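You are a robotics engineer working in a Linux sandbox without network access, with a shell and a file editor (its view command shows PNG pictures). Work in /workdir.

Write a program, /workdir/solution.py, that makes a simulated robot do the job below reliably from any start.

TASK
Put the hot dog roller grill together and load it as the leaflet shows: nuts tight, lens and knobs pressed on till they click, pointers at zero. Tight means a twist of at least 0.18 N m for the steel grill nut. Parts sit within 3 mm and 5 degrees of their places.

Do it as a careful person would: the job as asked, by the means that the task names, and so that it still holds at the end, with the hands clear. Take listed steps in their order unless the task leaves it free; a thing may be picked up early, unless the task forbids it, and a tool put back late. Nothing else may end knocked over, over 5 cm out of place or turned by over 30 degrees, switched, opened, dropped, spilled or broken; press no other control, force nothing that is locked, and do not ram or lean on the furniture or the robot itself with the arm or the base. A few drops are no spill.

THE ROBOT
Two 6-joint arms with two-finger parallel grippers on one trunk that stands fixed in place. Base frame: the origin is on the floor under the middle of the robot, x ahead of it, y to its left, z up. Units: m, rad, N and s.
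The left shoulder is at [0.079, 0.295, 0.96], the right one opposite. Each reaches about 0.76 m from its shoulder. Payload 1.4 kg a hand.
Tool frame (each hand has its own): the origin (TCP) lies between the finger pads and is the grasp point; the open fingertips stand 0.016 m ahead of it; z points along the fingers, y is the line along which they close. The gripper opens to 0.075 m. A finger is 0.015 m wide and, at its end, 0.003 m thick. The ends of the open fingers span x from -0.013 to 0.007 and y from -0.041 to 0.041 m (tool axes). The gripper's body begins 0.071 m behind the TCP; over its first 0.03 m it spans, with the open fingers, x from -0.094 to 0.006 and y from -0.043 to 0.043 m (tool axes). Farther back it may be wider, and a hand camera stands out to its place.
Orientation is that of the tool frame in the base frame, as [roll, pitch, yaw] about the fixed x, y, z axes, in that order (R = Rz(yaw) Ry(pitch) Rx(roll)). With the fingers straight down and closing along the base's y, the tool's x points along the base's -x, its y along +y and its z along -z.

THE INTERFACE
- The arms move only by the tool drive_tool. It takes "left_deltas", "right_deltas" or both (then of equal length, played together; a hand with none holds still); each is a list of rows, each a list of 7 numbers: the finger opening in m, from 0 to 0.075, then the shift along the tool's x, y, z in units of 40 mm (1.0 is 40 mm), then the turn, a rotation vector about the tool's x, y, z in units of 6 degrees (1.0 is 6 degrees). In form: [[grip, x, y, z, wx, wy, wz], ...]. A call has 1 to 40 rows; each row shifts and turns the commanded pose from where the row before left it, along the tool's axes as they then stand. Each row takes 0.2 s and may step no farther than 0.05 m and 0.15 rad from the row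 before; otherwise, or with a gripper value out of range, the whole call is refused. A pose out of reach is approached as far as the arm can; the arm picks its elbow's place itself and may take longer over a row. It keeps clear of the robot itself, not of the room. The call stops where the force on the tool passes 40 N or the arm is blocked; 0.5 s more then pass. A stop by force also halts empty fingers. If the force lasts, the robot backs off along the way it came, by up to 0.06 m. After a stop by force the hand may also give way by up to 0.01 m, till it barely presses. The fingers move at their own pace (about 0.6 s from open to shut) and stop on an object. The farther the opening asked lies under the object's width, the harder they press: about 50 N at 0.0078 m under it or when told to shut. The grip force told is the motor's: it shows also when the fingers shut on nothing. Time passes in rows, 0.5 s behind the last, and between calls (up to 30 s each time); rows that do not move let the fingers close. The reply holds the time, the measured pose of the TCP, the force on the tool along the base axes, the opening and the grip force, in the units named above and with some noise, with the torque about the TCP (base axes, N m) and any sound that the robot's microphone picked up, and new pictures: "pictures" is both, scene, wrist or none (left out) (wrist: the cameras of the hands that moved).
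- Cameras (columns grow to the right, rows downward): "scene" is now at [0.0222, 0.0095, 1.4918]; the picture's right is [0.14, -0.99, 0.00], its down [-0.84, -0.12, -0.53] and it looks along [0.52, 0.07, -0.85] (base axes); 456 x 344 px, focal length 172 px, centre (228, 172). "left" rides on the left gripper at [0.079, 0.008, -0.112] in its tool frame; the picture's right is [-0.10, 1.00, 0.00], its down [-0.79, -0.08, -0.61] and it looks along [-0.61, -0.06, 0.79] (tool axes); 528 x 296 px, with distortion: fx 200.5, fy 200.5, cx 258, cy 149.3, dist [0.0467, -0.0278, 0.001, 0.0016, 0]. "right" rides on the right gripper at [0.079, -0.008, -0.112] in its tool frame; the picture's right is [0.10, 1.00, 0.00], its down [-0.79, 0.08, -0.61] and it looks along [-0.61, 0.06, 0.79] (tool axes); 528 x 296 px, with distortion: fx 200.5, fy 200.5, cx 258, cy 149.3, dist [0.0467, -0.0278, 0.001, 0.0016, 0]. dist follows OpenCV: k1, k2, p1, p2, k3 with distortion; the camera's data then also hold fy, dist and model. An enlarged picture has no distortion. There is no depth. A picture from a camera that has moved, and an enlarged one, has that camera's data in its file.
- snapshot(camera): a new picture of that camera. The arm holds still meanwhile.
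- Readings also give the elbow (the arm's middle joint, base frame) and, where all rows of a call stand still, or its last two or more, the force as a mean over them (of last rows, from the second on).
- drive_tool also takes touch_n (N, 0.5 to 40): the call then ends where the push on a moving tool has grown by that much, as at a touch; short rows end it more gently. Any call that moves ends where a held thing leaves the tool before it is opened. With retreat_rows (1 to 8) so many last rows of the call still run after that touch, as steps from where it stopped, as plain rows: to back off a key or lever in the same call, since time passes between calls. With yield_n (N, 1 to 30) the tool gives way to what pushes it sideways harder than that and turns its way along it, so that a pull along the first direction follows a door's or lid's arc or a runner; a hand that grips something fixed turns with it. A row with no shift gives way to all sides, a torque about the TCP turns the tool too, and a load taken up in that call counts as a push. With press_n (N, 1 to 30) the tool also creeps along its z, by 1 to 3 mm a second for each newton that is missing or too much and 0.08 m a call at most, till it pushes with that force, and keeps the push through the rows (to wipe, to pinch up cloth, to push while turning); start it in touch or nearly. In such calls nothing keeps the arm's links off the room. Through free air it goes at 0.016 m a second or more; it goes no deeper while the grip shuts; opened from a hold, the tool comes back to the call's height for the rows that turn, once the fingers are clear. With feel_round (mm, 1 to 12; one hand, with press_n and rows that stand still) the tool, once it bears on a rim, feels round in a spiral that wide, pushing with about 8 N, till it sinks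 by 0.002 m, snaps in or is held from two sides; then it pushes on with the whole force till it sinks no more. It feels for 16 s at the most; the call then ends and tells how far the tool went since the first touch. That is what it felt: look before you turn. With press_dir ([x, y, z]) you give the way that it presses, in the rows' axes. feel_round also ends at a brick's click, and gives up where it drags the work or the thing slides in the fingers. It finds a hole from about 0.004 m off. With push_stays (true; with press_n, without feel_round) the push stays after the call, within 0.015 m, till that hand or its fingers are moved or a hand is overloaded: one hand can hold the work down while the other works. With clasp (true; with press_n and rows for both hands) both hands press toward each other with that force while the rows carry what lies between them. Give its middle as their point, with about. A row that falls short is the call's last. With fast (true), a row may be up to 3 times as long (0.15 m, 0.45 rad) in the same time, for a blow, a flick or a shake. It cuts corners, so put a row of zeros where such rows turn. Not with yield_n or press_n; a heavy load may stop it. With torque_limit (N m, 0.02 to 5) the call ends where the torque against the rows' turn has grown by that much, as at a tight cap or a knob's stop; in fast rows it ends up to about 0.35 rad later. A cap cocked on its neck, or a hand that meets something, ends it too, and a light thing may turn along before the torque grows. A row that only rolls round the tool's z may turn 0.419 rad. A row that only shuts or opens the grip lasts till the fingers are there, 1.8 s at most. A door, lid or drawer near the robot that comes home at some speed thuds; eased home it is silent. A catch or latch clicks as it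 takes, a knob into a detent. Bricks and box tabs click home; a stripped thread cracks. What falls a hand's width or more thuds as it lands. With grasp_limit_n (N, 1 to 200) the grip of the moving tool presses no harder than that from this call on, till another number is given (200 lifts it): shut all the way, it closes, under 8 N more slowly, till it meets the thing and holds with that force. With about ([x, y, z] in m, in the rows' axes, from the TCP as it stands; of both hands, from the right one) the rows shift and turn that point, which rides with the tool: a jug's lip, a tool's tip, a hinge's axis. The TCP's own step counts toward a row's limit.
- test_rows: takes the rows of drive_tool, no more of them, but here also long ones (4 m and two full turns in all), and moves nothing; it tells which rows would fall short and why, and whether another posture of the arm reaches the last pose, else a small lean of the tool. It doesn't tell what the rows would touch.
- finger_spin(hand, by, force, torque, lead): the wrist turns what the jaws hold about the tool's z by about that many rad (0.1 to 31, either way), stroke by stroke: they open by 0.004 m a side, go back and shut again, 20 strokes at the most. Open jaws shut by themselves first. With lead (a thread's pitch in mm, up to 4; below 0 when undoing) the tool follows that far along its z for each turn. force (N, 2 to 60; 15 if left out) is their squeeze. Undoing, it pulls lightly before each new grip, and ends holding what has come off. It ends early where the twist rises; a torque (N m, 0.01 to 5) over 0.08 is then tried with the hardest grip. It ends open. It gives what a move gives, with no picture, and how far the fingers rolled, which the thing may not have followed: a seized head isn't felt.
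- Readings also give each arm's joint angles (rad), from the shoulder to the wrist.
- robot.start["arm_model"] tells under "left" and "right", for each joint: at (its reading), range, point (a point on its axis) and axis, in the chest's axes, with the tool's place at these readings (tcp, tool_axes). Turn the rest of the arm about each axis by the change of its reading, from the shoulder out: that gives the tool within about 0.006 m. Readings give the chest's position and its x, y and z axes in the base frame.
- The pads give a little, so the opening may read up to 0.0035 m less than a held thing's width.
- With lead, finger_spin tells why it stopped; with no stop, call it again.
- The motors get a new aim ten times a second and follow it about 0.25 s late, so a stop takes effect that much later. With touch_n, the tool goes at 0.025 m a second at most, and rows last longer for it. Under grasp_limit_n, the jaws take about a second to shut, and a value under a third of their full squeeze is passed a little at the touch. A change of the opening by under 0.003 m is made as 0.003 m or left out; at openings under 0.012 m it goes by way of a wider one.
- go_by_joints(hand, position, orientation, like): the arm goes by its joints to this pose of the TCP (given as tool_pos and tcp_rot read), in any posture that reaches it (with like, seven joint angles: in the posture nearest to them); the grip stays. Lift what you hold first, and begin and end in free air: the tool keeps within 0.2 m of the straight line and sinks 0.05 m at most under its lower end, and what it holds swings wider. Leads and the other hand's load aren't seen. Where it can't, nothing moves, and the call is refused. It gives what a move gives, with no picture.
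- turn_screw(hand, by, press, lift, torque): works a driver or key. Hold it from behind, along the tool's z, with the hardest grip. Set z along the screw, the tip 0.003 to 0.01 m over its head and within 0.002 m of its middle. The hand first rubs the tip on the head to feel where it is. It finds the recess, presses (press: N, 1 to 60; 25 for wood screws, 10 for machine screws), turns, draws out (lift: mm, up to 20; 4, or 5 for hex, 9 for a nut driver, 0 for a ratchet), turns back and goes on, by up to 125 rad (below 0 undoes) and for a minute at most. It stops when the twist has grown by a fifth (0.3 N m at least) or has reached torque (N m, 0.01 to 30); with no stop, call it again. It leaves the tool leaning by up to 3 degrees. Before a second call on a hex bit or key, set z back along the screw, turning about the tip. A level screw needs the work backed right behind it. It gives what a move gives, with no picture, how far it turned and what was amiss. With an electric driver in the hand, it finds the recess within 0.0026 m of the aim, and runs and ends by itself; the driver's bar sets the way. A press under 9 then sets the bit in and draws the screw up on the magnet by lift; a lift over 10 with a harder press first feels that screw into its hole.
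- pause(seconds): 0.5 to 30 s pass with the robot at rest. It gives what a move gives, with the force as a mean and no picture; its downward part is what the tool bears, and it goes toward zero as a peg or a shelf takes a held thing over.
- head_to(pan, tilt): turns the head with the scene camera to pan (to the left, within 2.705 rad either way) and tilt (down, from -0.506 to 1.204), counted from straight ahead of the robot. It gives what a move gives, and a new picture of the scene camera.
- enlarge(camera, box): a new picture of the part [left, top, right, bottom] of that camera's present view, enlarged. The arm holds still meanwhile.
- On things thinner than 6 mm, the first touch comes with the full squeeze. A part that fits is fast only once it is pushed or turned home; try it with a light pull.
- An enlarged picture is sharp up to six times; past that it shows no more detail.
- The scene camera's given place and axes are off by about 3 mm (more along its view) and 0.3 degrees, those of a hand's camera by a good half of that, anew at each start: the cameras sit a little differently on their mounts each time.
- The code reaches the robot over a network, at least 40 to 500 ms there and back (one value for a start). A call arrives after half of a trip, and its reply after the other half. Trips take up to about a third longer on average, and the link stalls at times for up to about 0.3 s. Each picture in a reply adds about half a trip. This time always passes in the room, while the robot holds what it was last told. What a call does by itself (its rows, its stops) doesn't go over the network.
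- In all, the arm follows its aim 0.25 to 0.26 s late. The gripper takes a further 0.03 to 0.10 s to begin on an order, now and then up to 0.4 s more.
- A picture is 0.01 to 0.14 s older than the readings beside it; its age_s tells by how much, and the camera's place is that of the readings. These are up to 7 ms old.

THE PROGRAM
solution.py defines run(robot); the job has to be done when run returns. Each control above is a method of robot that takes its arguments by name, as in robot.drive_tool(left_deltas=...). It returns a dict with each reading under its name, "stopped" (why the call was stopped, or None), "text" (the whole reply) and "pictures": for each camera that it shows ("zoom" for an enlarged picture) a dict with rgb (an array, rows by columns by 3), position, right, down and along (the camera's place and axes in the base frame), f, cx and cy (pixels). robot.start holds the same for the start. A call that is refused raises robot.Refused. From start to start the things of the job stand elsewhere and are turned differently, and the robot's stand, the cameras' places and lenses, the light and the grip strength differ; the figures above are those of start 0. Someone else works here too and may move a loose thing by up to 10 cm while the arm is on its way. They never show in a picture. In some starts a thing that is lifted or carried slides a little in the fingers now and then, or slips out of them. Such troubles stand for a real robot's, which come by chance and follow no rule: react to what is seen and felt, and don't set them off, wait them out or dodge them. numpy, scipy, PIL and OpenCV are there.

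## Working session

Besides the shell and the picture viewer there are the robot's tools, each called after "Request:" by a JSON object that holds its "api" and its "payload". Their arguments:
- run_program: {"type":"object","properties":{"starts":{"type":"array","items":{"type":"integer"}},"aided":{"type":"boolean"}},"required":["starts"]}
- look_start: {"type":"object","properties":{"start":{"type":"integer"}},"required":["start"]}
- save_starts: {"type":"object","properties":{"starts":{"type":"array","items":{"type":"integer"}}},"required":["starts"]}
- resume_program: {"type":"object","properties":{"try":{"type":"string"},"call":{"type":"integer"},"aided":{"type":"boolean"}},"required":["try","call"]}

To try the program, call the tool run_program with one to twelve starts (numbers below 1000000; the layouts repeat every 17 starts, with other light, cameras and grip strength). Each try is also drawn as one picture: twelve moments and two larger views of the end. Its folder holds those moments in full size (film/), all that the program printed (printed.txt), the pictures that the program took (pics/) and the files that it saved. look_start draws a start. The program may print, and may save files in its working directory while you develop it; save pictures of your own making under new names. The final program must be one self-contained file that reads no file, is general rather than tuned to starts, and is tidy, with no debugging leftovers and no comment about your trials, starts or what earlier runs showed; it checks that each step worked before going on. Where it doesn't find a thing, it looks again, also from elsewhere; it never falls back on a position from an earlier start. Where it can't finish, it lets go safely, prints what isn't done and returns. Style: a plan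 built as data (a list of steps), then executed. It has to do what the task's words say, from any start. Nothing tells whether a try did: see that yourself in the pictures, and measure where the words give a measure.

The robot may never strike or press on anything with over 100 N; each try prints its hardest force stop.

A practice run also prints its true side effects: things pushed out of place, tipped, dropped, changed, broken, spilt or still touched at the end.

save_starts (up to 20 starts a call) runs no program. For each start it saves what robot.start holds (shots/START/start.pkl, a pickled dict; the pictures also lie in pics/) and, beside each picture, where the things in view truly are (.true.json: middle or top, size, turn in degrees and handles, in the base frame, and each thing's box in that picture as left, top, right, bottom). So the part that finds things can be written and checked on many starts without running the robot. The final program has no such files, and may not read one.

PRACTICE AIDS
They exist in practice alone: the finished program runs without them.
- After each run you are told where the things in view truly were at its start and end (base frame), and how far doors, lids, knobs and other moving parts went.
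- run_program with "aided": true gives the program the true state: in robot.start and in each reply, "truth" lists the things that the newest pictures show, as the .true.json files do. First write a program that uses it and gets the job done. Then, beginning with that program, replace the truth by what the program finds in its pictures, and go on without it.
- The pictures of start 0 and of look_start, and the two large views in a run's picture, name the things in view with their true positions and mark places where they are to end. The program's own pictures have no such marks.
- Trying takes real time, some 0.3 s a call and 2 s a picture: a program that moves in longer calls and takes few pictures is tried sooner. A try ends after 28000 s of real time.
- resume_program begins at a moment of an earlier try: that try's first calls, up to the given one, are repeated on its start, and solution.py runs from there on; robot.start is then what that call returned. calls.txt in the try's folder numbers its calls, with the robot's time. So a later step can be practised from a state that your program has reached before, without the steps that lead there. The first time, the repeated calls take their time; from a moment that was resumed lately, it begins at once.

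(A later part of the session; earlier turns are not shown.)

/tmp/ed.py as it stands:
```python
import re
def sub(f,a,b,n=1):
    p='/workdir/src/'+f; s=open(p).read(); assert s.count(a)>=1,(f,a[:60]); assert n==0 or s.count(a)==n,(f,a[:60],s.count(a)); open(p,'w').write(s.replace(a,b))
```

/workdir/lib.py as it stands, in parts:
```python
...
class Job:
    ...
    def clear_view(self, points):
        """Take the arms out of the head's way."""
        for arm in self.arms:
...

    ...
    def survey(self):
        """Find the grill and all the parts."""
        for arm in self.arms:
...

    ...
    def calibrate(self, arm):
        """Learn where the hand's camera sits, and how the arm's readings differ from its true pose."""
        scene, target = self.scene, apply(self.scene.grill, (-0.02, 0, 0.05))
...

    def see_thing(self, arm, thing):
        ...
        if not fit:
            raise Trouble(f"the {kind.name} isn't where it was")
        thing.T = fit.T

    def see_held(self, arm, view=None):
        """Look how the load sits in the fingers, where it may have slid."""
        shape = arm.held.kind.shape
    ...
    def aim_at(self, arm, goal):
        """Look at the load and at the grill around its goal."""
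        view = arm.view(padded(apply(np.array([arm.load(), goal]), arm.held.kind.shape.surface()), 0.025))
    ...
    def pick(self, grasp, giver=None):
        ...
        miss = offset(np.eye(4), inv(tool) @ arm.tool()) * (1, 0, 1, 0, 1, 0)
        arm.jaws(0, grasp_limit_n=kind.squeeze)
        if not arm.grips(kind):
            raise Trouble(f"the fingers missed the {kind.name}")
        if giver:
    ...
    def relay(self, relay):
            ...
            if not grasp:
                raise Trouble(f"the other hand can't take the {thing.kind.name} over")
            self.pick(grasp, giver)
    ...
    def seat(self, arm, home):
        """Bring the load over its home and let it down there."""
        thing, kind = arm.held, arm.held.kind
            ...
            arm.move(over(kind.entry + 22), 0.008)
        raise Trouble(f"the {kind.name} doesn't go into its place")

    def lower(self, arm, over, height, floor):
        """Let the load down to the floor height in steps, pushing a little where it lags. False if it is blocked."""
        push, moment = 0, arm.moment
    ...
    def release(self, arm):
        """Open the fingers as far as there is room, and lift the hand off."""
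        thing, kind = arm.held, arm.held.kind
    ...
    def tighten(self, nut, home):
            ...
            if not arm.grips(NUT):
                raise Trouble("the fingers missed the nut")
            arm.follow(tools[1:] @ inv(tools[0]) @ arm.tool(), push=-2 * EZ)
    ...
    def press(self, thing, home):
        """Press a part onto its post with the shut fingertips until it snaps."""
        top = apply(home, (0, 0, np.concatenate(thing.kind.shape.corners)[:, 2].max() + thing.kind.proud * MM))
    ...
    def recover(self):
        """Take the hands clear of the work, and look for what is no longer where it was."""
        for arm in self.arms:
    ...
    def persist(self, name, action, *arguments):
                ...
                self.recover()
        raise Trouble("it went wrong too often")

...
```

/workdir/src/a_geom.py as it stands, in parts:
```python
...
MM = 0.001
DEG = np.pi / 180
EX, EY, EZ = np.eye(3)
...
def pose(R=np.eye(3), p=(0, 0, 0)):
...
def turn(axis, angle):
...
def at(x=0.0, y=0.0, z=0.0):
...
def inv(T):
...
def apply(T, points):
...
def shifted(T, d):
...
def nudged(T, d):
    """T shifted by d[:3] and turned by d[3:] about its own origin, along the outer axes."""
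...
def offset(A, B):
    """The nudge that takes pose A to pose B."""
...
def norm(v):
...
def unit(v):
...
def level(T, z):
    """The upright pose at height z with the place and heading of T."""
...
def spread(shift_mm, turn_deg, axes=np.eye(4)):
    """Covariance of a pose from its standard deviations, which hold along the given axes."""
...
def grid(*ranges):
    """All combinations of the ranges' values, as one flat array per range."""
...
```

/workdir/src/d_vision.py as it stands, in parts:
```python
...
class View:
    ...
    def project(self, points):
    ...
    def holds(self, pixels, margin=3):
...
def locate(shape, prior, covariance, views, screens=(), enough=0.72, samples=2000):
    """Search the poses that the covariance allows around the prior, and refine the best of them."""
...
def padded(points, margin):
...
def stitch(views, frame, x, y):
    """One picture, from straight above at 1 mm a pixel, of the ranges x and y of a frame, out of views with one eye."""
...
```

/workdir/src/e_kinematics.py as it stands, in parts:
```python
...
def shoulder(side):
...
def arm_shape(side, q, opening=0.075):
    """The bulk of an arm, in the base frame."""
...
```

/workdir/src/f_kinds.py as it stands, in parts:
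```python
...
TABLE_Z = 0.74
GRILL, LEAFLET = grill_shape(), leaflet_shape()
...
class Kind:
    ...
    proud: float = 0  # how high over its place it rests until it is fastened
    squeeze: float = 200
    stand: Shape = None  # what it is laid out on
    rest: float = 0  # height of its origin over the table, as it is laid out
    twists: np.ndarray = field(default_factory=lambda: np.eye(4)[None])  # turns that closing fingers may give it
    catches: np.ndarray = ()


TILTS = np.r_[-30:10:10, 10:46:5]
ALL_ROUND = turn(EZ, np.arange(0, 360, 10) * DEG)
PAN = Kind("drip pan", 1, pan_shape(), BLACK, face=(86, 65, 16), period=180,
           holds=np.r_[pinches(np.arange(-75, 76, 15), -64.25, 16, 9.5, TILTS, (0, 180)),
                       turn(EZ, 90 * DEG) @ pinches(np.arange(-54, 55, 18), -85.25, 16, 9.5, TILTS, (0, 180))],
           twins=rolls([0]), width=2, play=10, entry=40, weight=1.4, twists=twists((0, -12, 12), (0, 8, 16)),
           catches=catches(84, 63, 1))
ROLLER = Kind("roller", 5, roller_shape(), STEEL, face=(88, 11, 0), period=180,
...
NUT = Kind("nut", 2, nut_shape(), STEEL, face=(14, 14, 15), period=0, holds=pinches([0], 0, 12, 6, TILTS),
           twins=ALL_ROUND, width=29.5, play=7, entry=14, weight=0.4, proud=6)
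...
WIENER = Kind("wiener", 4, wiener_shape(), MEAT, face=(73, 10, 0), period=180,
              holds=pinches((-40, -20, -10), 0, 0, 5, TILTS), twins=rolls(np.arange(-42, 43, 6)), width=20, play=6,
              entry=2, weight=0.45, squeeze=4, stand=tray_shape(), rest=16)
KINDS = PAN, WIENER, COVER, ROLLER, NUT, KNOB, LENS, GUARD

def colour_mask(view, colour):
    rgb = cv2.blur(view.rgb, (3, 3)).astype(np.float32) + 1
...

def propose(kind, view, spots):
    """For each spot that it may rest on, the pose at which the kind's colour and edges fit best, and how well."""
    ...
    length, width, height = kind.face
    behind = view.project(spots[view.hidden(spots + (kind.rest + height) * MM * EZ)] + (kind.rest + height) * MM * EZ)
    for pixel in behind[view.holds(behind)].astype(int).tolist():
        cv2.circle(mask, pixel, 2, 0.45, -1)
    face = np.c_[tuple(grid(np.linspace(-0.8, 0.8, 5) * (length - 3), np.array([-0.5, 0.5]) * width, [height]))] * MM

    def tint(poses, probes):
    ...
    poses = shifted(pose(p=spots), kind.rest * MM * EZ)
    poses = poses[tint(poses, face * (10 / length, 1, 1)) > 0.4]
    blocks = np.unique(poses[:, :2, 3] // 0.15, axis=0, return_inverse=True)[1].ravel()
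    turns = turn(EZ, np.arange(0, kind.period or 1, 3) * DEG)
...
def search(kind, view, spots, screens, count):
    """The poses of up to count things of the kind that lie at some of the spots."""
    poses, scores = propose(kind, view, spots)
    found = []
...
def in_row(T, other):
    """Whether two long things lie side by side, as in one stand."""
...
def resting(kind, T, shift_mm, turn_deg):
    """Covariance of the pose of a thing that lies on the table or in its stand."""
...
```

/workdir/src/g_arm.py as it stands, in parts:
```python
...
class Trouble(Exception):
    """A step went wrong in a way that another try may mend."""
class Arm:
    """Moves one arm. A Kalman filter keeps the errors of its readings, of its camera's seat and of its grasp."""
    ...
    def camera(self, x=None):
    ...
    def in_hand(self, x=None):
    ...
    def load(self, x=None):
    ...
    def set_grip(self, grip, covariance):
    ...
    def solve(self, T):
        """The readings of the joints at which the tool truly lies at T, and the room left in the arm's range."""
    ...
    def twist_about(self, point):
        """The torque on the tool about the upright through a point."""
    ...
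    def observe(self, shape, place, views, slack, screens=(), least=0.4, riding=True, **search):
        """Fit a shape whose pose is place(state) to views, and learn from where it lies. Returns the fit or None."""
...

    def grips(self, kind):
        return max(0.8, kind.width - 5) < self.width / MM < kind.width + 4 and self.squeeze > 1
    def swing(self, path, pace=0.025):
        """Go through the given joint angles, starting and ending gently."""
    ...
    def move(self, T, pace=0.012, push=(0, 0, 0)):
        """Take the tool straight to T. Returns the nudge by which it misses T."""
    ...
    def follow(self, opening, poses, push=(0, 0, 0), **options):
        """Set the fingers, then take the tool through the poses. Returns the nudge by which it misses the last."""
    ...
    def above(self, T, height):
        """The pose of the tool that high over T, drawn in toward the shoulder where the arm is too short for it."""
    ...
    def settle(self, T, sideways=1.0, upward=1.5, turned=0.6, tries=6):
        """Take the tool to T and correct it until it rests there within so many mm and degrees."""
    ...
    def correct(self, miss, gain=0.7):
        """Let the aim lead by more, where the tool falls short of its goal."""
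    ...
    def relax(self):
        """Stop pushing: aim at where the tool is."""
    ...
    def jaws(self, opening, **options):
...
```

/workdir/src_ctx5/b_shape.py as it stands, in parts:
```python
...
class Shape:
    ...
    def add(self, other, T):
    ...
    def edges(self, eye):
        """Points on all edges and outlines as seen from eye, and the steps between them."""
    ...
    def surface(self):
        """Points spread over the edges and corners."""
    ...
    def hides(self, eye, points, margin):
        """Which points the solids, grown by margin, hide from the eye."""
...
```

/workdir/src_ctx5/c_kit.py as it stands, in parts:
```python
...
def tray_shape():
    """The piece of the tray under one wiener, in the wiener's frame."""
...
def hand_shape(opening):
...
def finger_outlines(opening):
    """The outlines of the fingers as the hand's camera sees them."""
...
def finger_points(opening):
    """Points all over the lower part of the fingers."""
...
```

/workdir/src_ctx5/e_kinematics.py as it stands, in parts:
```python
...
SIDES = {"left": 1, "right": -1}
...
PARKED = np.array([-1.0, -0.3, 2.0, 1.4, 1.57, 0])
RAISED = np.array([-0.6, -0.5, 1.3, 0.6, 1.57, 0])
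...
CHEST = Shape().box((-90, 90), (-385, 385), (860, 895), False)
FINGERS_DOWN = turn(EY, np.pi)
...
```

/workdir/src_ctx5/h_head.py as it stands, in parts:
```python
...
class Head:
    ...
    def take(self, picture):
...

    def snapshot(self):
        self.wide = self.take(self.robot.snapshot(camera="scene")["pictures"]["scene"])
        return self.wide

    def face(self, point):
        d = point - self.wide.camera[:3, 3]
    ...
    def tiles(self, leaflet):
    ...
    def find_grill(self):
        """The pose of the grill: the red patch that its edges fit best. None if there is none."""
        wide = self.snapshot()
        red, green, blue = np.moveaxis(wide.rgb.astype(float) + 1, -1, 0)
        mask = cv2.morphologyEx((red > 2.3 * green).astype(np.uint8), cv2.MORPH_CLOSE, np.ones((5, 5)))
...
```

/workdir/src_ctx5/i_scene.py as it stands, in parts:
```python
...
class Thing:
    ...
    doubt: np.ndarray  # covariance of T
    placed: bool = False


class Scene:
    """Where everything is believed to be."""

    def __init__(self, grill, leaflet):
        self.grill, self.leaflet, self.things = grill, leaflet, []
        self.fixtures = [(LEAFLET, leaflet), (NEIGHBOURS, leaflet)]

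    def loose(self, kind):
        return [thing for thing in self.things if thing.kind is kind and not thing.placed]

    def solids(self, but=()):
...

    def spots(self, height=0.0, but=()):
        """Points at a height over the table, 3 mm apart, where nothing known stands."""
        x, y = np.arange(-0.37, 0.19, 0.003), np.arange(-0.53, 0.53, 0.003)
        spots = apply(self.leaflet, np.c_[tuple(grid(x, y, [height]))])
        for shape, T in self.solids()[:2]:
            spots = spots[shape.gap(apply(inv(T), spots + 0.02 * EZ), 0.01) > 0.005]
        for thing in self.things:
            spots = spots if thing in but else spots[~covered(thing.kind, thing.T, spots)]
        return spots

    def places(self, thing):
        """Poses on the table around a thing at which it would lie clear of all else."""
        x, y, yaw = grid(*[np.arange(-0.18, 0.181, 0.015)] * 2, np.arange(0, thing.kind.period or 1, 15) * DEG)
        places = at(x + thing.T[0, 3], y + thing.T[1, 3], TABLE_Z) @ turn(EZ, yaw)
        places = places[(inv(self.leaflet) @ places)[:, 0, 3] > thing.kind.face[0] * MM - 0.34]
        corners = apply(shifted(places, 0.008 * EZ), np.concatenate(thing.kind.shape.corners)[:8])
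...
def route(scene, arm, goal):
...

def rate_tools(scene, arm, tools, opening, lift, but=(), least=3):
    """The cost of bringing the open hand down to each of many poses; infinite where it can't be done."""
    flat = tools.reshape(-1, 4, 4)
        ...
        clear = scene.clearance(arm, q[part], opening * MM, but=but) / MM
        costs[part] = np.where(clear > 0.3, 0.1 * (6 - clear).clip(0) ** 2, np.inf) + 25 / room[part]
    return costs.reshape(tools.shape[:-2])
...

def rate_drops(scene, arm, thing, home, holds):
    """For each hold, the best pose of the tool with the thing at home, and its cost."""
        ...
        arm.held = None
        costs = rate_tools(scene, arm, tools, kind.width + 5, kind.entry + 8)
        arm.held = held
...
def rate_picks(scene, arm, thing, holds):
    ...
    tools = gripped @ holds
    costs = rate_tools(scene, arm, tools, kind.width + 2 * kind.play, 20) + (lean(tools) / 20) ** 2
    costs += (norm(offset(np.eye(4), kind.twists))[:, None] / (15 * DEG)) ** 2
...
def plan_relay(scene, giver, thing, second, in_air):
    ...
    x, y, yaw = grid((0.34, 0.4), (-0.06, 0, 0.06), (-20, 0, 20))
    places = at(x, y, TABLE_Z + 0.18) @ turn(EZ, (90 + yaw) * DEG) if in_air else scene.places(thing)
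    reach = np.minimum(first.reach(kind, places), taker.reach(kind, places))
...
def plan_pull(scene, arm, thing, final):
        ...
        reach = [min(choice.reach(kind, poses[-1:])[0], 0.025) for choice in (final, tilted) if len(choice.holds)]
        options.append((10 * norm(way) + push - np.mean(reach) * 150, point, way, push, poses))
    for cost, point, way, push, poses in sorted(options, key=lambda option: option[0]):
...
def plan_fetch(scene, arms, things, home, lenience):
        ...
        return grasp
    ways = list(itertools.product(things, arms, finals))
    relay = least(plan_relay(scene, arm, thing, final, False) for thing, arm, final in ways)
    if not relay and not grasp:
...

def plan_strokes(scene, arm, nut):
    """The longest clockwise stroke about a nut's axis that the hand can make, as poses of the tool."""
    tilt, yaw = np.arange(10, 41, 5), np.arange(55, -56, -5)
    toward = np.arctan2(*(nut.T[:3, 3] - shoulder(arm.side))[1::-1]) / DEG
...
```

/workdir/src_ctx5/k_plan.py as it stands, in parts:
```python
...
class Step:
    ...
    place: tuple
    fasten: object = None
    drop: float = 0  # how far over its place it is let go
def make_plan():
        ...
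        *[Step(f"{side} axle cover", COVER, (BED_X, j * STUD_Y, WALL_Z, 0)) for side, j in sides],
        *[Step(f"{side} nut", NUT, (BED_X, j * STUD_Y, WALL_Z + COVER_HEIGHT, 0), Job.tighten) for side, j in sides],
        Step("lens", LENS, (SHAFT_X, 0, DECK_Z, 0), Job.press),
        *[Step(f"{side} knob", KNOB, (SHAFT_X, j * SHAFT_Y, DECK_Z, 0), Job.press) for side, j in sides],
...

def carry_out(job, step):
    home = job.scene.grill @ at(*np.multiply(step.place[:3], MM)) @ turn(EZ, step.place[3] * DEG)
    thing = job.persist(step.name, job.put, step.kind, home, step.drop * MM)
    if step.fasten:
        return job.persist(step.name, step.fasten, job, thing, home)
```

```bash
cd /workdir && python3 - <<'E'
import sys; sys.path.insert(0,'/tmp')
from ed import sub
sub('f_kinds.py','''def propose(kind, view, spots):''','''def propose(kind, view, spots, screens):''')
sub('f_kinds.py','''    behind = view.project(spots[view.hidden(spots + (kind.rest + height) * MM * EZ)] + (kind.rest + height) * MM * EZ)
    for pixel in behind[view.holds(behind)].astype(int).tolist():
        cv2.circle(mask, pixel, 2, 0.45, -1)
''','''    tops = spots[::2] + (kind.rest + height) * MM * EZ
    for pixel in view.project(tops[view.hidden(tops, screens)]).astype(int).tolist():
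        cv2.circle(mask, pixel, 4, 0.4, -1)
''')
sub('f_kinds.py','poses, scores = propose(kind, view, spots)','poses, scores = propose(kind, view, spots, screens)')
sub('f_kinds.py','''    poses = poses[tint(poses, face * (10 / length, 1, 1)) > 0.4]
''','''    poses = poses[tint(poses, face * (10 / length, 1, 1)) > 0.35]
''')
sub('i_scene.py','''    placed: bool = False

''','''    placed: bool = False
    astray: bool = False  # it lies on the grill, but not as it should
    misses: int = 0  # how often a hand has not found it where it seemed to be

    def opening(self):
        """The opening (mm) at which the fingers come down around it."""
        return self.kind.width + (5 if self.astray else 2 * self.kind.play)

''')
sub('i_scene.py','''        self.grill, self.leaflet, self.things = grill, leaflet, []
''','''        self.grill, self.leaflet, self.things, self.mistakes = grill, leaflet, [], []
''')
sub('i_scene.py','''        return [thing for thing in self.things if thing.kind is kind and not thing.placed]
''','''        """The things of a kind that are still to be placed; one that has gone astray comes before all others."""
        things = [thing for thing in self.things if thing.kind is kind and not thing.placed]
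        return [thing for thing in things if thing.astray] or things

    def move_grill(self, T):
        for thing in self.things:
            if thing.placed or thing.astray:
                thing.T = T @ inv(self.grill) @ thing.T
        self.grill = T
''')
sub('i_scene.py','''    def spots(self, height=0.0, but=()):
        """Points at a height over the table, 3 mm apart, where nothing known stands."""
        x, y = np.arange(-0.37, 0.19, 0.003), np.arange(-0.53, 0.53, 0.003)
        spots = apply(self.leaflet, np.c_[tuple(grid(x, y, [height]))])
        for shape, T in self.solids()[:2]:
            spots = spots[shape.gap(apply(inv(T), spots + 0.02 * EZ), 0.01) > 0.005]
        for thing in self.things:
''','''    def spots(self, but=()):
        """Points on the table, 3 mm apart, where nothing known stands."""
        x, y = np.arange(-0.338, 0.19, 0.003), np.arange(-0.53, 0.53, 0.003)
        spots = apply(self.leaflet, np.c_[tuple(grid(x, y, [0]))])
        for shape, T in self.solids()[:2]:
            spots = spots[shape.gap(apply(inv(T), spots + 0.02 * EZ), 0.01) > 0.005]
        for T in self.mistakes:
            spots = spots[norm((spots - T[:3, 3])[:, :2]) > 0.008]
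        for thing in self.things:
''')
sub('i_scene.py','''    def places(self, thing):
        """Poses on the table around a thing at which it would lie clear of all else."""
        x, y, yaw = grid(*[np.arange(-0.18, 0.181, 0.015)] * 2, np.arange(0, thing.kind.period or 1, 15) * DEG)
        places = at(x + thing.T[0, 3], y + thing.T[1, 3], TABLE_Z) @ turn(EZ, yaw)
''','''    def places(self, thing, near):
        """Poses on the table, around a point, at which a thing would lie clear of all else."""
        x, y, yaw = grid(*[np.arange(-0.18, 0.181, 0.015)] * 2, np.arange(0, thing.kind.period or 1, 15) * DEG)
        places = at(x + near[0], y + near[1], TABLE_Z + thing.kind.lying()) @ turn(EZ, yaw)
''')
sub('i_scene.py','if in_air else scene.places(thing)','if in_air else scene.places(thing, thing.T[:, 3])')
sub('f_kinds.py','''    catches: np.ndarray = ()
''','''    catches: np.ndarray = ()

    def lying(self):
        """The height (m) of its origin as it rests on the bare table."""
        return -np.concatenate(self.shape.corners)[:, 2].min()
''')
sub('i_scene.py','''def rate_tools(scene, arm, tools, opening, lift, but=(), least=3):
    """The cost of bringing the open hand down to each of many poses; infinite where it can't be done."""''','''def rate_tools(scene, arm, tools, opening, lift, but=(), least=3, brushing=np.inf):
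    """The cost of bringing the open hand down to each of many poses; infinite out of reach.

    The arm has to have least mm of its range left; brushing is the cost of a finger's touching something.
    """''')
sub('i_scene.py','''        costs[part] = np.where(clear > 0.3, 0.1 * (6 - clear).clip(0) ** 2, np.inf) + 25 / room[part]''','''        costs[part] = 0.1 * (6 - clear).clip(0) ** 2 + np.where(clear > 0.3, 0, brushing) + 25 / room[part]''')
sub('i_scene.py','''def rate_drops(scene, arm, thing, home, holds):''','''def rate_drops(scene, arm, thing, home, holds, **limits):''')
sub('i_scene.py','kind.width + 5, kind.entry + 8)','kind.width + 5, kind.entry + 8, **limits)')
sub('i_scene.py','''    costs = rate_tools(scene, arm, tools, kind.width + 2 * kind.play, 20) + (lean(tools) / 20) ** 2''','''    costs = rate_tools(scene, arm, tools, thing.opening(), 20) + (lean(tools) / 20) ** 2''')
sub('i_scene.py','10 * norm(way) + push - np.mean','10 * norm(way) + 3 * push - np.mean')
sub('i_scene.py','''    ways = list(itertools.product(things, arms, finals))
''','''    if things[0].astray:
        return grasp
    ways = list(itertools.product(things, arms, finals))
''')
sub('i_scene.py','np.arange(10, 41, 5), np.arange(55, -56, -5)','np.arange(10, 41, 5), np.arange(56, -57, -8)')
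E
cat > src/j_job.py <<'E'
# ---------------------------------------------------------------- looking for things with the head

class Lookout:
    """Builds the scene from the head's pictures, and keeps it up to date."""

    def __init__(self, robot):
        self.robot, self.head, self.scene = robot, Head(robot), None
        self.arms = [Arm(robot, side) for side in SIDES]

    def travel(self, arm, q):
        """Swing an arm to the given joint angles, with the other one out of its way."""
        for other in self.arms:
            if other is not arm and not other.held and min(norm(other.q - PARKED), norm(other.q - RAISED)) > 0.2:
                other.swing(route(self.scene, other, PARKED), 0.035)
        arm.swing(route(self.scene, arm, q), 0.025 if arm.held else 0.035)

    def bulk(self):
        """The parts of the robot, as screens for the head's views."""
        return [(shape, np.eye(4), 0.008) for shape in (CHEST, *[arm.shape() for arm in self.arms])]

    def head_screens(self):
        placed = [(thing.kind.shape, thing.T) for thing in self.scene.things if thing.placed]
        return [(shape, T, 0.002) for shape, T in self.scene.solids()[:2] + placed] + self.bulk()

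    def clear_view(self, points):
        """Take the arms out of the head's way."""
        for arm in self.arms:
            postures = arm.q, PARKED, RAISED
            hidden = [arm_shape(arm.side, q).hides(self.head.wide.camera[:3, 3], points, 0.01).mean() for q in postures]
            best = np.argmin(np.add(hidden, (0, 0.01, 0.02)))
            if best:
                self.travel(arm, postures[best])

    def panorama(self):
        self.clear_view(self.scene.spots()[::37])
        return stitch(self.head.tiles(self.scene.leaflet), self.scene.leaflet, (-0.42, 0.24), (-0.6, 0.6))

    def survey(self):
        """Find the grill and all the parts."""
        for arm in self.arms:
            arm.swing([PARKED], 0.035)
        grill = self.head.find_grill()
        self.scene = Scene(grill, self.head.find_leaflet(grill))
        view, screens = self.panorama(), self.head_screens()
        for kind in KINDS:
            for T in search(kind, view, self.scene.spots(), screens, kind.count):
                self.scene.things.append(Thing(kind, T, resting(kind, T, 2.5, 1.5)))
                self.scene.fixtures += [(kind.stand, level(T, T[2, 3]))] if kind.stand else []

    def sight(self, kind, view, spots, screens):
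        """Add to the scene a thing of the kind that a view shows at one of the spots. False if it shows none."""
        for T in search(kind, view, spots, screens, 1):
            thing = Thing(kind, T, resting(kind, T, 3, 2))
            if kind.stand and not any(in_row(T, place) for shape, place in self.scene.fixtures if shape is kind.stand):
                ray = T[:3, 3] - view.camera[:3, 3]
                lower = ray * (kind.lying() - kind.rest * MM) / ray[2]
                thing.T = shifted(T, lower)
                thing.doubt[:3, :3] += 0.3 * np.outer(lower, lower)
            self.scene.things.append(thing)
            return thing
        return None

    def find_again(self, thing):
        """Look for a thing near where it was. If it isn't there, it is lost until a wider search finds it."""
        scene, middle = self.scene, level(thing.T, TABLE_Z)[:3, 3]
        self.clear_view(padded(middle, 0.1))
        scene.things.remove(thing)
        scene.mistakes += [thing.T] * (thing.misses > 2)
        spots = scene.spots()
        found = self.sight(thing.kind, self.head.view(padded(middle, 0.2)), spots[norm(spots - middle) < 0.15],
                           self.head_screens())
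        if found and norm(offset(thing.T, found.T)[:2]) < 0.008:
            found.misses = thing.misses

    def overview(self):
        """The head's view of the grill, with its camera set right by the grill's edges."""
        grill = self.scene.grill
        view = self.head.view(padded(apply(grill, np.concatenate(GRILL.corners)), 0.01))
        view.screens = self.bulk()
        parts = [(thing.kind.shape, thing.T, MM) for thing in self.scene.things if thing.placed]
        fit = locate(GRILL, grill, spread(2, 0.3), [view], parts, enough=0.45)
        if fit.share < 0.25 and fit.count > 60:
            raise Trouble("the grill isn't where it was")
        view.camera = grill @ inv(fit.T) @ view.camera
        return view

    def follow_grill(self):
        """Find the grill again, if it has been moved."""
        try:
            self.overview()
        except Trouble:
            grill = self.scene.grill
            self.clear_view(padded(grill[:3, 3], 0.15))
            view = self.head.view(padded(grill[:3, 3], 0.25))
            fit = locate(GRILL, grill, spread((50, 50, 0.5), (0.1, 0.1, 8)), [view], self.bulk(), samples=12000)
            if fit.share > 0.35:
                self.scene.move_grill(level(fit.T, TABLE_Z))


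# ---------------------------------------------------------------- handling things

class Hands(Lookout):
    """Takes things up and puts them down, guided by the hands' cameras."""

    def __init__(self, robot):
        super().__init__(robot)
        self.thing = None  # the one that is being fetched or carried

    def travel_to(self, arm, tool):
        self.travel(arm, arm.solve(tool)[0])

    def hover(self, arm, target, tilt, roll, far):
        """Point the open hand at a target from about so far, tilted away from the shoulder and rolled (degrees)."""
        toward = np.arctan2(*(target - shoulder(arm.side))[1::-1])
        more, back = grid(np.arange(0, 31, 5), np.arange(0, 0.3, 0.03))
        tools = (at(*target) @ turn(EZ, toward) @ FINGERS_DOWN @ turn(EY, -(tilt + more) * DEG)
                 @ turn(EZ, roll * DEG) @ at(z=-far - back))
        q, room = arm.solve(tools)
        able = (room > 0.01) & (self.scene.clearance(arm, q, 0.075, 0.05) > 0.045)
        if able.any():
            arm.opening = 0.075
            self.travel(arm, q[np.where(able, more / 200 + back, np.inf).argmin()])

    # -- looking with the hands

    def screens(self, arm, but=()):
        """All that may hide something from a hand's camera, except for the given things and shapes."""
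        near = [(hand_shape(arm.width), arm.tool())] + ([(arm.held.kind.shape, arm.load())] if arm.held else [])
        return ([(shape, T, 2 * MM) for shape, T in near if shape not in but]
                + [(shape, T, 0.5 * MM) for shape, T in self.scene.solids([arm.held, *but]) if shape not in but])

    def see_grill(self, arm, view, **search):
        fit = arm.observe(GRILL, lambda x: self.scene.grill, [view], spread(0.1, 0.03), self.screens(arm, [GRILL]),
                          0.35, **search)
        if not fit:
            self.overview()
        return fit

    def calibrate(self, arm):
        """Learn where the hand's camera sits, and how the arm's readings differ from its true pose."""
        if arm.calibrated:
            return
        target, fits = apply(self.scene.grill, (-0.02, 0, 0.05)), []
        for stance in ((25, 0, 0.22), (40, 60, 0.15), (25, -60, 0.15)):
            self.hover(arm, target, *stance)
            if not any(fits):
                view = arm.view(apply(arm.tool(), finger_points(arm.width)[:70]), 2)
                arm.observe(finger_outlines(arm.width), arm.tool, [view], spread(0.3, 0.2))
                self.see_grill(arm, arm.view(padded(target, 0.25)), samples=5000)
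            fits.append(self.see_grill(arm, arm.view(apply(self.scene.grill, np.concatenate(GRILL.corners)))))
        if not any(fits):
            raise Trouble(f"the {arm.side} hand's camera doesn't make out the grill")
        arm.calibrated = True

    def see_thing(self, arm, thing):
        kind = thing.kind
        view = arm.view(padded(apply(thing.T, kind.shape.surface()), 0.012))
        fit = arm.observe(kind.shape, lambda x: thing.T, [view], thing.doubt, self.screens(arm, [thing]), 0.3)
        if not fit:
            thing.misses += 1
            raise Trouble(f"the {kind.name} isn't where it was")
        thing.T = fit.T

    def see_held(self, arm, view=None):
        """Look how the load sits in the fingers, where it may have slid."""
        kind = arm.held.kind
        view = view or arm.view(padded(apply(arm.load(), kind.shape.surface()), 0.008))
        screens = [screen for screen in self.screens(arm) if screen[0] is not kind.shape]
        for slide in (1, 2.5):
            arm.P[arm.GRIP, arm.GRIP] += spread((2, 0, 2), (0, 2.5 if kind.period else 1.5, 0)) * slide ** 2
            if arm.observe(kind.shape, arm.load, [view], spread(0.05, 0.03), screens, 0.28, enough=0.9):
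                break

    def see_from_above(self, arm):
        """Let the head tell where the load is along its length, which the hand's camera sees end on."""
        along = np.r_[0.003 * arm.in_hand()[:3, 0], 0, 0, 0]
        arm.P[arm.GRIP, arm.GRIP] += np.outer(along, along)
        arm.observe(arm.held.kind.shape, arm.load, [self.overview()], spread(0.6, 0.4), riding=False)

    def aim_at(self, arm, goal):
        """Look at the load and at the grill around its goal."""
        view = arm.view(padded(apply(np.array([arm.load(), goal]), arm.held.kind.shape.surface()), 0.025))
        self.see_held(arm, view)
        self.see_grill(arm, view)

    def find(self, kind):
        """The loose things of a kind. If none is known, the head searches the table, and then the hands do."""
        scene = self.scene
        if not scene.loose(kind):
            self.sight(kind, self.panorama(), scene.spots(), self.head_screens())
        for (y, x), arm in itertools.product(itertools.product((0.12, 0.36), (-0.25, -0.02)), self.arms):
            if not scene.loose(kind):
                target = apply(scene.leaflet, (x, SIDES[arm.side] * y, 0))
                self.calibrate(arm)
                self.hover(arm, target, 15, 0, 0.25)
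                view, spots = arm.view(padded(target, 0.18)), scene.spots()
                self.sight(kind, view, spots[view.holds(view.project(spots), 20)], self.screens(arm))
        if not scene.loose(kind):
            raise Trouble(f"no {kind.name} is to be seen")
        return scene.loose(kind)

    # -- getting hold of a thing

    def fetch(self, kind, home):
        """Get a thing of the kind into a hand that can put it at home. Returns that arm."""
        for done in range(10):
            plan = plan_fetch(self.scene, self.arms, self.find(kind), home, 2 * done)
            if not plan:
                break
            arms = [plan.first.arm, plan.second.arm] if isinstance(plan, Relay) else [plan.arm]
            if all(arm.calibrated for arm in arms):
                {Grasp: self.pick, Relay: self.relay, Pull: self.pull}[type(plan)](plan)
            for arm in arms:
                self.calibrate(arm)
            if arms[-1].held:
                return arms[-1]
        raise Trouble(f"no hand gets hold of the {kind.name}")

    def pull(self, pull):
        arm, thing = pull.arm, pull.thing
        self.thing, on_thing, arm.opening = thing, inv(thing.T) @ pull.start, 0
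        self.travel_to(arm, arm.above(pull.start, 0.04))
        self.see_thing(arm, thing)
        start = thing.T @ on_thing
        arm.settle(arm.above(start, 0.016), 2, 3, 2, 3)
        arm.settle(start, 2.5, 2, 3, 2)
        for share in (0.33, 0.67, 1):
            miss = arm.move(shifted(start, share * pull.way), 0.005, push=-pull.push * EZ)
            arm.correct(miss * (1, 1, 1, 0, 0, 0), 0.5)
        arm.move(shifted(start, pull.way), 0.005)
        arm.relax()
        arm.move(shifted(arm.tool(), 0.03 * EZ - 0.004 * unit(pull.way)))
        thing.T = pull.end
        self.find_again(thing)

    def pick(self, grasp, giver=None):
        arm, thing, kind = grasp.arm, grasp.thing, grasp.thing.kind
        self.thing, on_thing, arm.opening = thing, inv(thing.T) @ grasp.tool, thing.opening() * MM
        self.travel_to(arm, arm.above(grasp.tool, 0.045))
        self.see_thing(arm, thing)
        tool = thing.T @ on_thing
        arm.correct(arm.move(arm.above(tool, 0.02)))
        arm.settle(tool, 1.5, 1.2, 1.0, 4)
        miss = offset(np.eye(4), inv(tool) @ arm.tool()) * (1, 0, 1, 0, 1, 0)
        if norm(miss[:3]) > 0.006:
            raise Trouble(f"the fingers don't get down to the {kind.name}")
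        arm.jaws(0, grasp_limit_n=kind.squeeze)
        if not arm.grips(kind):
            thing.misses += 2
            raise Trouble(f"the fingers missed the {kind.name}")
        if giver:
            self.release(giver)
        arm.held, arm.lead = thing, np.zeros(6)
        arm.set_grip(inv(grasp.hold @ nudged(np.eye(4), miss)), spread((1, 0.6, 1), (1.5, 2, 1.5)))
        if giver:
            self.travel(giver, PARKED)
        arm.move(arm.above(arm.tool(), 0.035 + thing.astray * kind.entry * MM / 2), 0.008)
        thing.astray = False
        self.see_held(arm)

    def relay(self, relay):
        giver, thing = relay.first.arm, relay.first.thing
        self.pick(relay.first)
        if not relay.in_air:
            return self.set_down(giver, relay.tool @ inv(relay.first.hold))
        self.travel_to(giver, relay.tool)
        self.see_held(giver)
        thing.doubt = spread(3, 1.5)
        with self.scene.supposing(thing, giver.load(), giver.shape()):
            grasp = plan_grasp(self.scene, thing, relay.second)
            if not grasp:
                raise Trouble(f"the other hand can't take the {thing.kind.name} over")
            self.pick(grasp, giver)

    # -- putting it down

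    def goal_for(self, arm, home):
        """Among the load's poses at home that look alike, the best for the arm; None if it reaches none."""
        tool, cost = rate_drops(self.scene, arm, arm.held, home, inv(arm.in_hand())[None], least=1, brushing=20)
        return nearest_twin(arm.held.kind, home, tool[0] @ arm.in_hand()) if np.isfinite(cost[0]) else None

    def set_down(self, arm, place):
        def over(height):
            return arm.above(place @ inv(arm.in_hand()), height * MM)

        thing = arm.held
        self.travel_to(arm, over(35))
        self.see_held(arm)
        arm.settle(over(24), 1.5, 3, 1.5, 2)
        self.lower(arm, over, 22, 0)
        self.release(arm)
        thing.T = level(thing.T, place[2, 3])
        thing.doubt = resting(thing.kind, thing.T, 3, 2)

    def lay_aside(self, arm):
        """Put the load back where it lay, or else on a free place nearby."""
        thing = arm.held
        places = self.scene.places(thing, arm.load()[:, 3])
        places = places[np.argsort(norm(offset(arm.load(), places) * (1, 1, 1, 0.05, 0.05, 0.05)))[:400:4]]
        for place in [thing.T] * int(thing.T[2, 3] < TABLE_Z + 0.03) + list(places):
            goal = self.goal_for(arm, place)
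            if goal is not None:
                return self.set_down(arm, goal)

    def seat(self, arm, home):
        """Bring the load over its home and let it down there."""
        kind, goal = arm.held.kind, self.goal_for(arm, home)
        if goal is None:
            raise Trouble(f"the {kind.name} can't be brought to its place as it is held")

        def over(height):
            return shifted(goal, height * MM * EZ) @ inv(arm.in_hand())

        self.travel_to(arm, over(kind.entry + 24))
        for _ in range(3):
            self.aim_at(arm, goal)
            arm.correct(arm.move(over(kind.entry + 11)), 0.8)
            arm.settle(over(kind.entry + 5), 1.5, 2.5, 0.8, 3)
            self.aim_at(arm, goal)
            if kind.unguided:
                self.see_from_above(arm)
            arm.settle(over(kind.entry + 3), 0.7, 2.5, 0.5)
            if norm(offset(arm.load(), goal)[:2]) < 2.5 * MM and self.lower(arm, over, kind.entry, kind.proud):
                return
            arm.move(over(kind.entry + 22), 0.008)
        raise Trouble(f"the {kind.name} doesn't go into its place")

    def lower(self, arm, over, height, floor):
        """Let the load down to the floor height in steps, pushing a little where it lags. False if it is blocked."""
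        push, moment = 0, arm.moment
        while push < 5 and norm(arm.moment - moment) < 0.35:
            goal = max(height - 7, floor)
            miss = arm.move(over(goal), 0.003, push=-push * EZ)
            height, before = goal - miss[2] / MM, height
            if height < floor + 1.5 and (push > arm.held.kind.weight or arm.held.kind is WIENER):
                return True
            push += 1.2 * (before - height < 3 or goal == floor)
        return height < floor + 2.5

    def release(self, arm):
        """Open the fingers as far as there is room, and lift the hand off."""
        thing, kind = arm.held, arm.held.kind
        thing.T, arm.held = arm.load(), None
        with suppress(Trouble):
            arm.relax()
        openings = (kind.width + np.linspace(5, 2 * kind.play, 6)) * MM
        rooms = np.array([self.scene.clearance(arm, arm.q[None], opening, 0.003, [thing])[0] for opening in openings])
        arm.jaws(openings[rooms > rooms.max() - 0.5 * MM][-1], grasp_limit_n=200)
        arm.move(arm.above(arm.tool(), 0.035), 0.008)

    def check(self, arm, thing, home):
        """Look with the hand and the head whether a thing sits at home."""
        kind, goal = thing.kind, nearest_twin(thing.kind, home, thing.T)
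        view = arm.view(padded(apply(goal, kind.shape.surface()), 0.03))
        self.see_grill(arm, view)
        views, screens = [view, self.overview()], self.screens(arm, [thing])
        doubt = spread(1.5, 1.5) if kind.period else spread((0.4, 0.4, 2), (1, 1, 3))
        fit = locate(kind.shape, goal, doubt, views, screens)
        miss = offset(goal, fit.T)
        thing.T, thing.doubt = fit.T, doubt
        if fit.share < 0.2 and fit.count > 20:
            raise Trouble(f"the {kind.name} isn't at its place")
        if norm(miss[:3]) > 2.8 * MM or norm(miss[3:]) > 4.5 * DEG:
            raise Trouble(f"the {kind.name} sits {norm(miss[:3]) / MM:.1f} mm and {norm(miss[3:]) / DEG:.1f} degrees off")
        thing.T = goal


# ---------------------------------------------------------------- the steps of the job

class Job(Hands):
    SNAP_PUSHES = 2, 6, 10, 14, 17, 20, 23, 26, 29  # N
    TIGHT = 0.3  # N m over the friction of a free nut; the task asks for 0.18

    def home(self, step):
        return self.scene.grill @ at(*np.multiply(step.place[:3], MM)) @ turn(EZ, step.place[3] * DEG)

    def put(self, step):
        """Put a loose part at the step's place. Returns the part."""
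        kind, home = step.kind, self.home(step)
        arm = next((arm for arm in self.arms if arm.held), None) or self.fetch(kind, shifted(home, step.drop * MM * EZ))
        thing = arm.held
        self.seat(arm, shifted(home, step.drop * MM * EZ))
        thing.astray = True
        self.release(arm)
        self.check(arm, thing, shifted(home, kind.proud * MM * EZ))
        thing.placed, thing.astray = True, False
        return thing

    def tighten(self, step, nut):
        """Screw a nut down, stroke by stroke, until it holds against the twist that makes it tight."""
        nut.T = shifted(self.home(step), MM * EZ)
        arm, tools = max([(arm, plan_strokes(self.scene, arm, nut)) for arm in self.arms], key=lambda p: len(p[1]))
        if len(tools) < 3:
            raise Trouble("no hand can turn the nut")
        self.calibrate(arm)
        arm.opening = 0.05
        self.travel_to(arm, arm.above(tools[0], 0.03))
        self.see_grill(arm, arm.view(padded(nut.T[:3, 3], 0.07)))
        arm.settle(tools[0], 1.5, 2, 1.5, 3)
        free, stiff = [0.05], False
        for _ in range(8 * 45 // (len(tools) - 1)):
            if stiff and self.wring(arm, nut, self.TIGHT + np.median(free)):
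                self.lift_off(arm, 0.05)
                return self.check(arm, nut, self.home(step))
            stiff = not stiff and not self.stroke(arm, nut, tools, free)
            reached = norm(offset(tools, arm.tool())[:, 3:]).argmin()
            miss = arm.follow(0.05, tools[reached::-1])
            arm.correct(miss, 0.4)
            if norm(miss[:3]) > 0.005:
                arm.settle(tools[0], 2, 3, 2, 3)
        raise Trouble("the nut doesn't get tight")

    def stroke(self, arm, nut, tools, free):
        """Give a nut one stroke with a light grip, and note the twist among the free ones. False if it resists."""
        try:
            miss = arm.follow(0, tools[1:], -1.5 * EZ, grasp_limit_n=24, torque_limit=0.15)
        except Trouble:
            return False
        if not arm.grips(NUT):
            raise Trouble("the fingers missed the nut")
        free.append(arm.twist_about(nut.T[:3, 3]))
        return free[-1] < np.median(free) + 0.1 and norm(miss[:2]) < 0.004

    def wring(self, arm, nut, twist):
        """Turn a nut on in small steps with the hardest grip. True once it has held against the twist."""
        arm.jaws(0, grasp_limit_n=200)
        if not arm.grips(NUT):
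            raise Trouble("the fingers missed the nut")
        arm.relax()
        start, felt = inv(nut.T) @ arm.tool(), []
        for angle in np.arange(1, 30) * 1.2 * DEG:
            arm.move(nut.T @ turn(EZ, -angle) @ start)
            felt.append(arm.twist_about(nut.T[:3, 3]))
            if min(felt[-2:]) > twist - 0.05 and felt[-1] > twist:
                return True
            if len(felt) > 6 and max(felt[-4:]) < twist / 2.5:
                break
        return False

    def press(self, step, thing):
        """Press a part onto its post with the shut fingertips until it snaps."""
        home = self.home(step)
        top = apply(home, (0, 0, np.concatenate(thing.kind.shape.corners)[:, 2].max() + thing.kind.proud * MM))
        plan = least(plan_press(self.scene, arm, thing, top) for arm in self.arms)
        if not plan:
            raise Trouble(f"no hand can press the {thing.kind.name} on")
        arm, tool = plan.arm, plan.tool
        self.calibrate(arm)
        arm.opening = 0
        self.travel_to(arm, arm.above(tool, 0.025))
        self.see_grill(arm, arm.view(padded(top, 0.07)))
        arm.settle(arm.above(tool, 0.006), 1, 2.5, 1.5, 4)
        arm.sounds = ""
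        for push in self.SNAP_PUSHES:
            miss = arm.move(tool, 0.005, push=-push * EZ)
            if arm.heard_snap() or norm(miss[:2]) > 0.008:
                break
        arm.move(tool, 0.012)
        arm.move(arm.above(tool, 0.035))
        if not arm.heard_snap():
            raise Trouble(f"the {thing.kind.name} hasn't clicked")
        self.check(arm, thing, home)

    # -- after a mishap

    def lift_off(self, arm, opening):
        """Stop pushing, set the fingers and raise the hand."""
        with suppress(Trouble):
            arm.relax()
        arm.jaws(opening, **{"grasp_limit_n": 200} if opening else {})
        arm.move(arm.above(arm.tool(), 0.035), 0.008)

    def recover(self, keep_hold):
        """Take the hands clear of the work, and look for what is no longer where it was."""
        for arm in self.arms:
            if arm.held and not arm.grips(arm.held.kind):
                arm.held.T, arm.held = arm.load(), None
            if arm.tool()[2, 3] < TABLE_Z + 0.15:
                around = not arm.held and arm.width > MM
                self.lift_off(arm, max(arm.opening, arm.width + 0.008 * (arm.squeeze > 1)) if around else 0)
        self.follow_grill()
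        thing, holding = self.thing, [arm for arm in self.arms if arm.held]
        if holding and not keep_hold:
            self.lay_aside(holding[0])
        elif not holding and thing in self.scene.things and not thing.placed and (thing.misses or not thing.astray):
            self.find_again(thing)

    def persist(self, action, step, *arguments, tries=6):
        """Try an action until it works."""
        for done in range(tries):
            try:
                return action(step, *arguments)
            except (Trouble, self.robot.Refused) as trouble:
                print(f"{step.name}: {trouble}")
            with suppress(Trouble, self.robot.Refused):
                self.recover(keep_hold=done % 2 == 0)
        raise Trouble("it went wrong too often")

    def withdraw(self):
        """Set down what the hands still hold, and take them clear."""
        for arm in self.arms if self.scene else ():
            with suppress(Trouble, self.robot.Refused):
                if arm.held:
                    self.lay_aside(arm)
                self.travel(arm, PARKED)


E
python3 - <<'E'
import sys; sys.path.insert(0,'/tmp')
from ed import sub
sub('f_kinds.py','''    squeeze: float = 200
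''','''    squeeze: float = 200
    unguided: bool = False  # nothing on the grill sets its place along its length
''')
sub('f_kinds.py','''entry=40, weight=1.4, twists=twists((0, -12, 12), (0, 8, 16)),
           catches=catches(84, 63, 1))''','''entry=40, weight=1.4, unguided=True,
           twists=twists((0, -12, 12), (0, 8, 16)), catches=catches(84, 63, 1))''')
sub('f_kinds.py','squeeze=4, stand=tray_shape()','squeeze=4, unguided=True, stand=tray_shape()')
sub('f_kinds.py','''def colour_mask(''','''def nearest_twin(kind, T, near):
    """Among the poses at which a thing looks as it does at T, the nearest to another pose."""
    return T @ kind.twins[norm(offset(T @ kind.twins, near)[:, 3:]).argmin()]


def colour_mask(''')
sub('g_arm.py','''    def grips(self, kind):''','''    def heard_snap(self):
        return "snap" in self.sounds or "click" in self.sounds

    def grips(self, kind):''')
sub('i_scene.py','''def plan_strokes(''','''def plan_press(scene, arm, thing, top):
    """The pose at which an arm's shut fingertips best press on the top of a thing."""
    tools, costs = fingertip_poses(arm, top, (15, 20, 25), [0])
    costs = costs * 10 + rate_tools(scene, arm, tools, 0, 20, [thing]) + 3 * (not arm.calibrated)
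    return Grasp(arm, thing, None, tools[costs.argmin()], costs.min() + norm(arm.tool()[:3, 3] - top))


def plan_strokes(''')
sub('k_plan.py','drop=8','drop=5')
sub('k_plan.py','''def carry_out(job, step):
    home = job.scene.grill @ at(*np.multiply(step.place[:3], MM)) @ turn(EZ, step.place[3] * DEG)
    thing = job.persist(step.name, job.put, step.kind, home, step.drop * MM)
    if step.fasten:
        return job.persist(step.name, step.fasten, job, thing, home)
''','''def carry_out(job, step):
    thing = job.persist(job.put, step)
    if step.fasten:
        job.persist(getattr(job, step.fasten), step, thing, tries=3)


def run(robot):
    job, plan = Job(robot), make_plan()
    try:
        job.survey()
        while plan:
            carry_out(job, plan[0])
            plan.pop(0)
        print("The grill is put together and loaded.")
    except (Trouble, robot.Refused) as trouble:
        print(f"Stopped: {trouble}. Not done: {', '.join(step.name for step in plan)}.")
    finally:
        job.withdraw()
''')
sub('k_plan.py','Job.tighten','"tighten"'); sub('k_plan.py','Job.press','"press"',2)
sub('k_plan.py','fasten: object = None','fasten: str = ""  # the method of Job that fastens it')
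sub('h_head.py','''        """The pose of the grill: the red patch that its edges fit best. None if there is none."""
        wide = self.snapshot()
        red,''','''        """The pose of the grill. Where it doesn't show, the head turns to other parts of the table."""
        for point in ((0.55, 0, TABLE_Z), (0.45, -0.35, TABLE_Z), (0.45, 0.35, TABLE_Z)):
            self.face(point)
            grill = self.spot_grill(self.wide)
            if grill is not None:
                return grill
        raise Trouble("the grill is not to be seen")

    def spot_grill(self, wide):
        """The pose of the grill at the first red patch that its edges fit, or None."""
        red,''')
sub('h_head.py','''    def snapshot(self):
        self.wide = self.take(self.robot.snapshot(camera="scene")["pictures"]["scene"])
        return self.wide

''','')
E
sh mklib.sh; python3 -c "import lib"
```

```text
(no output)
```

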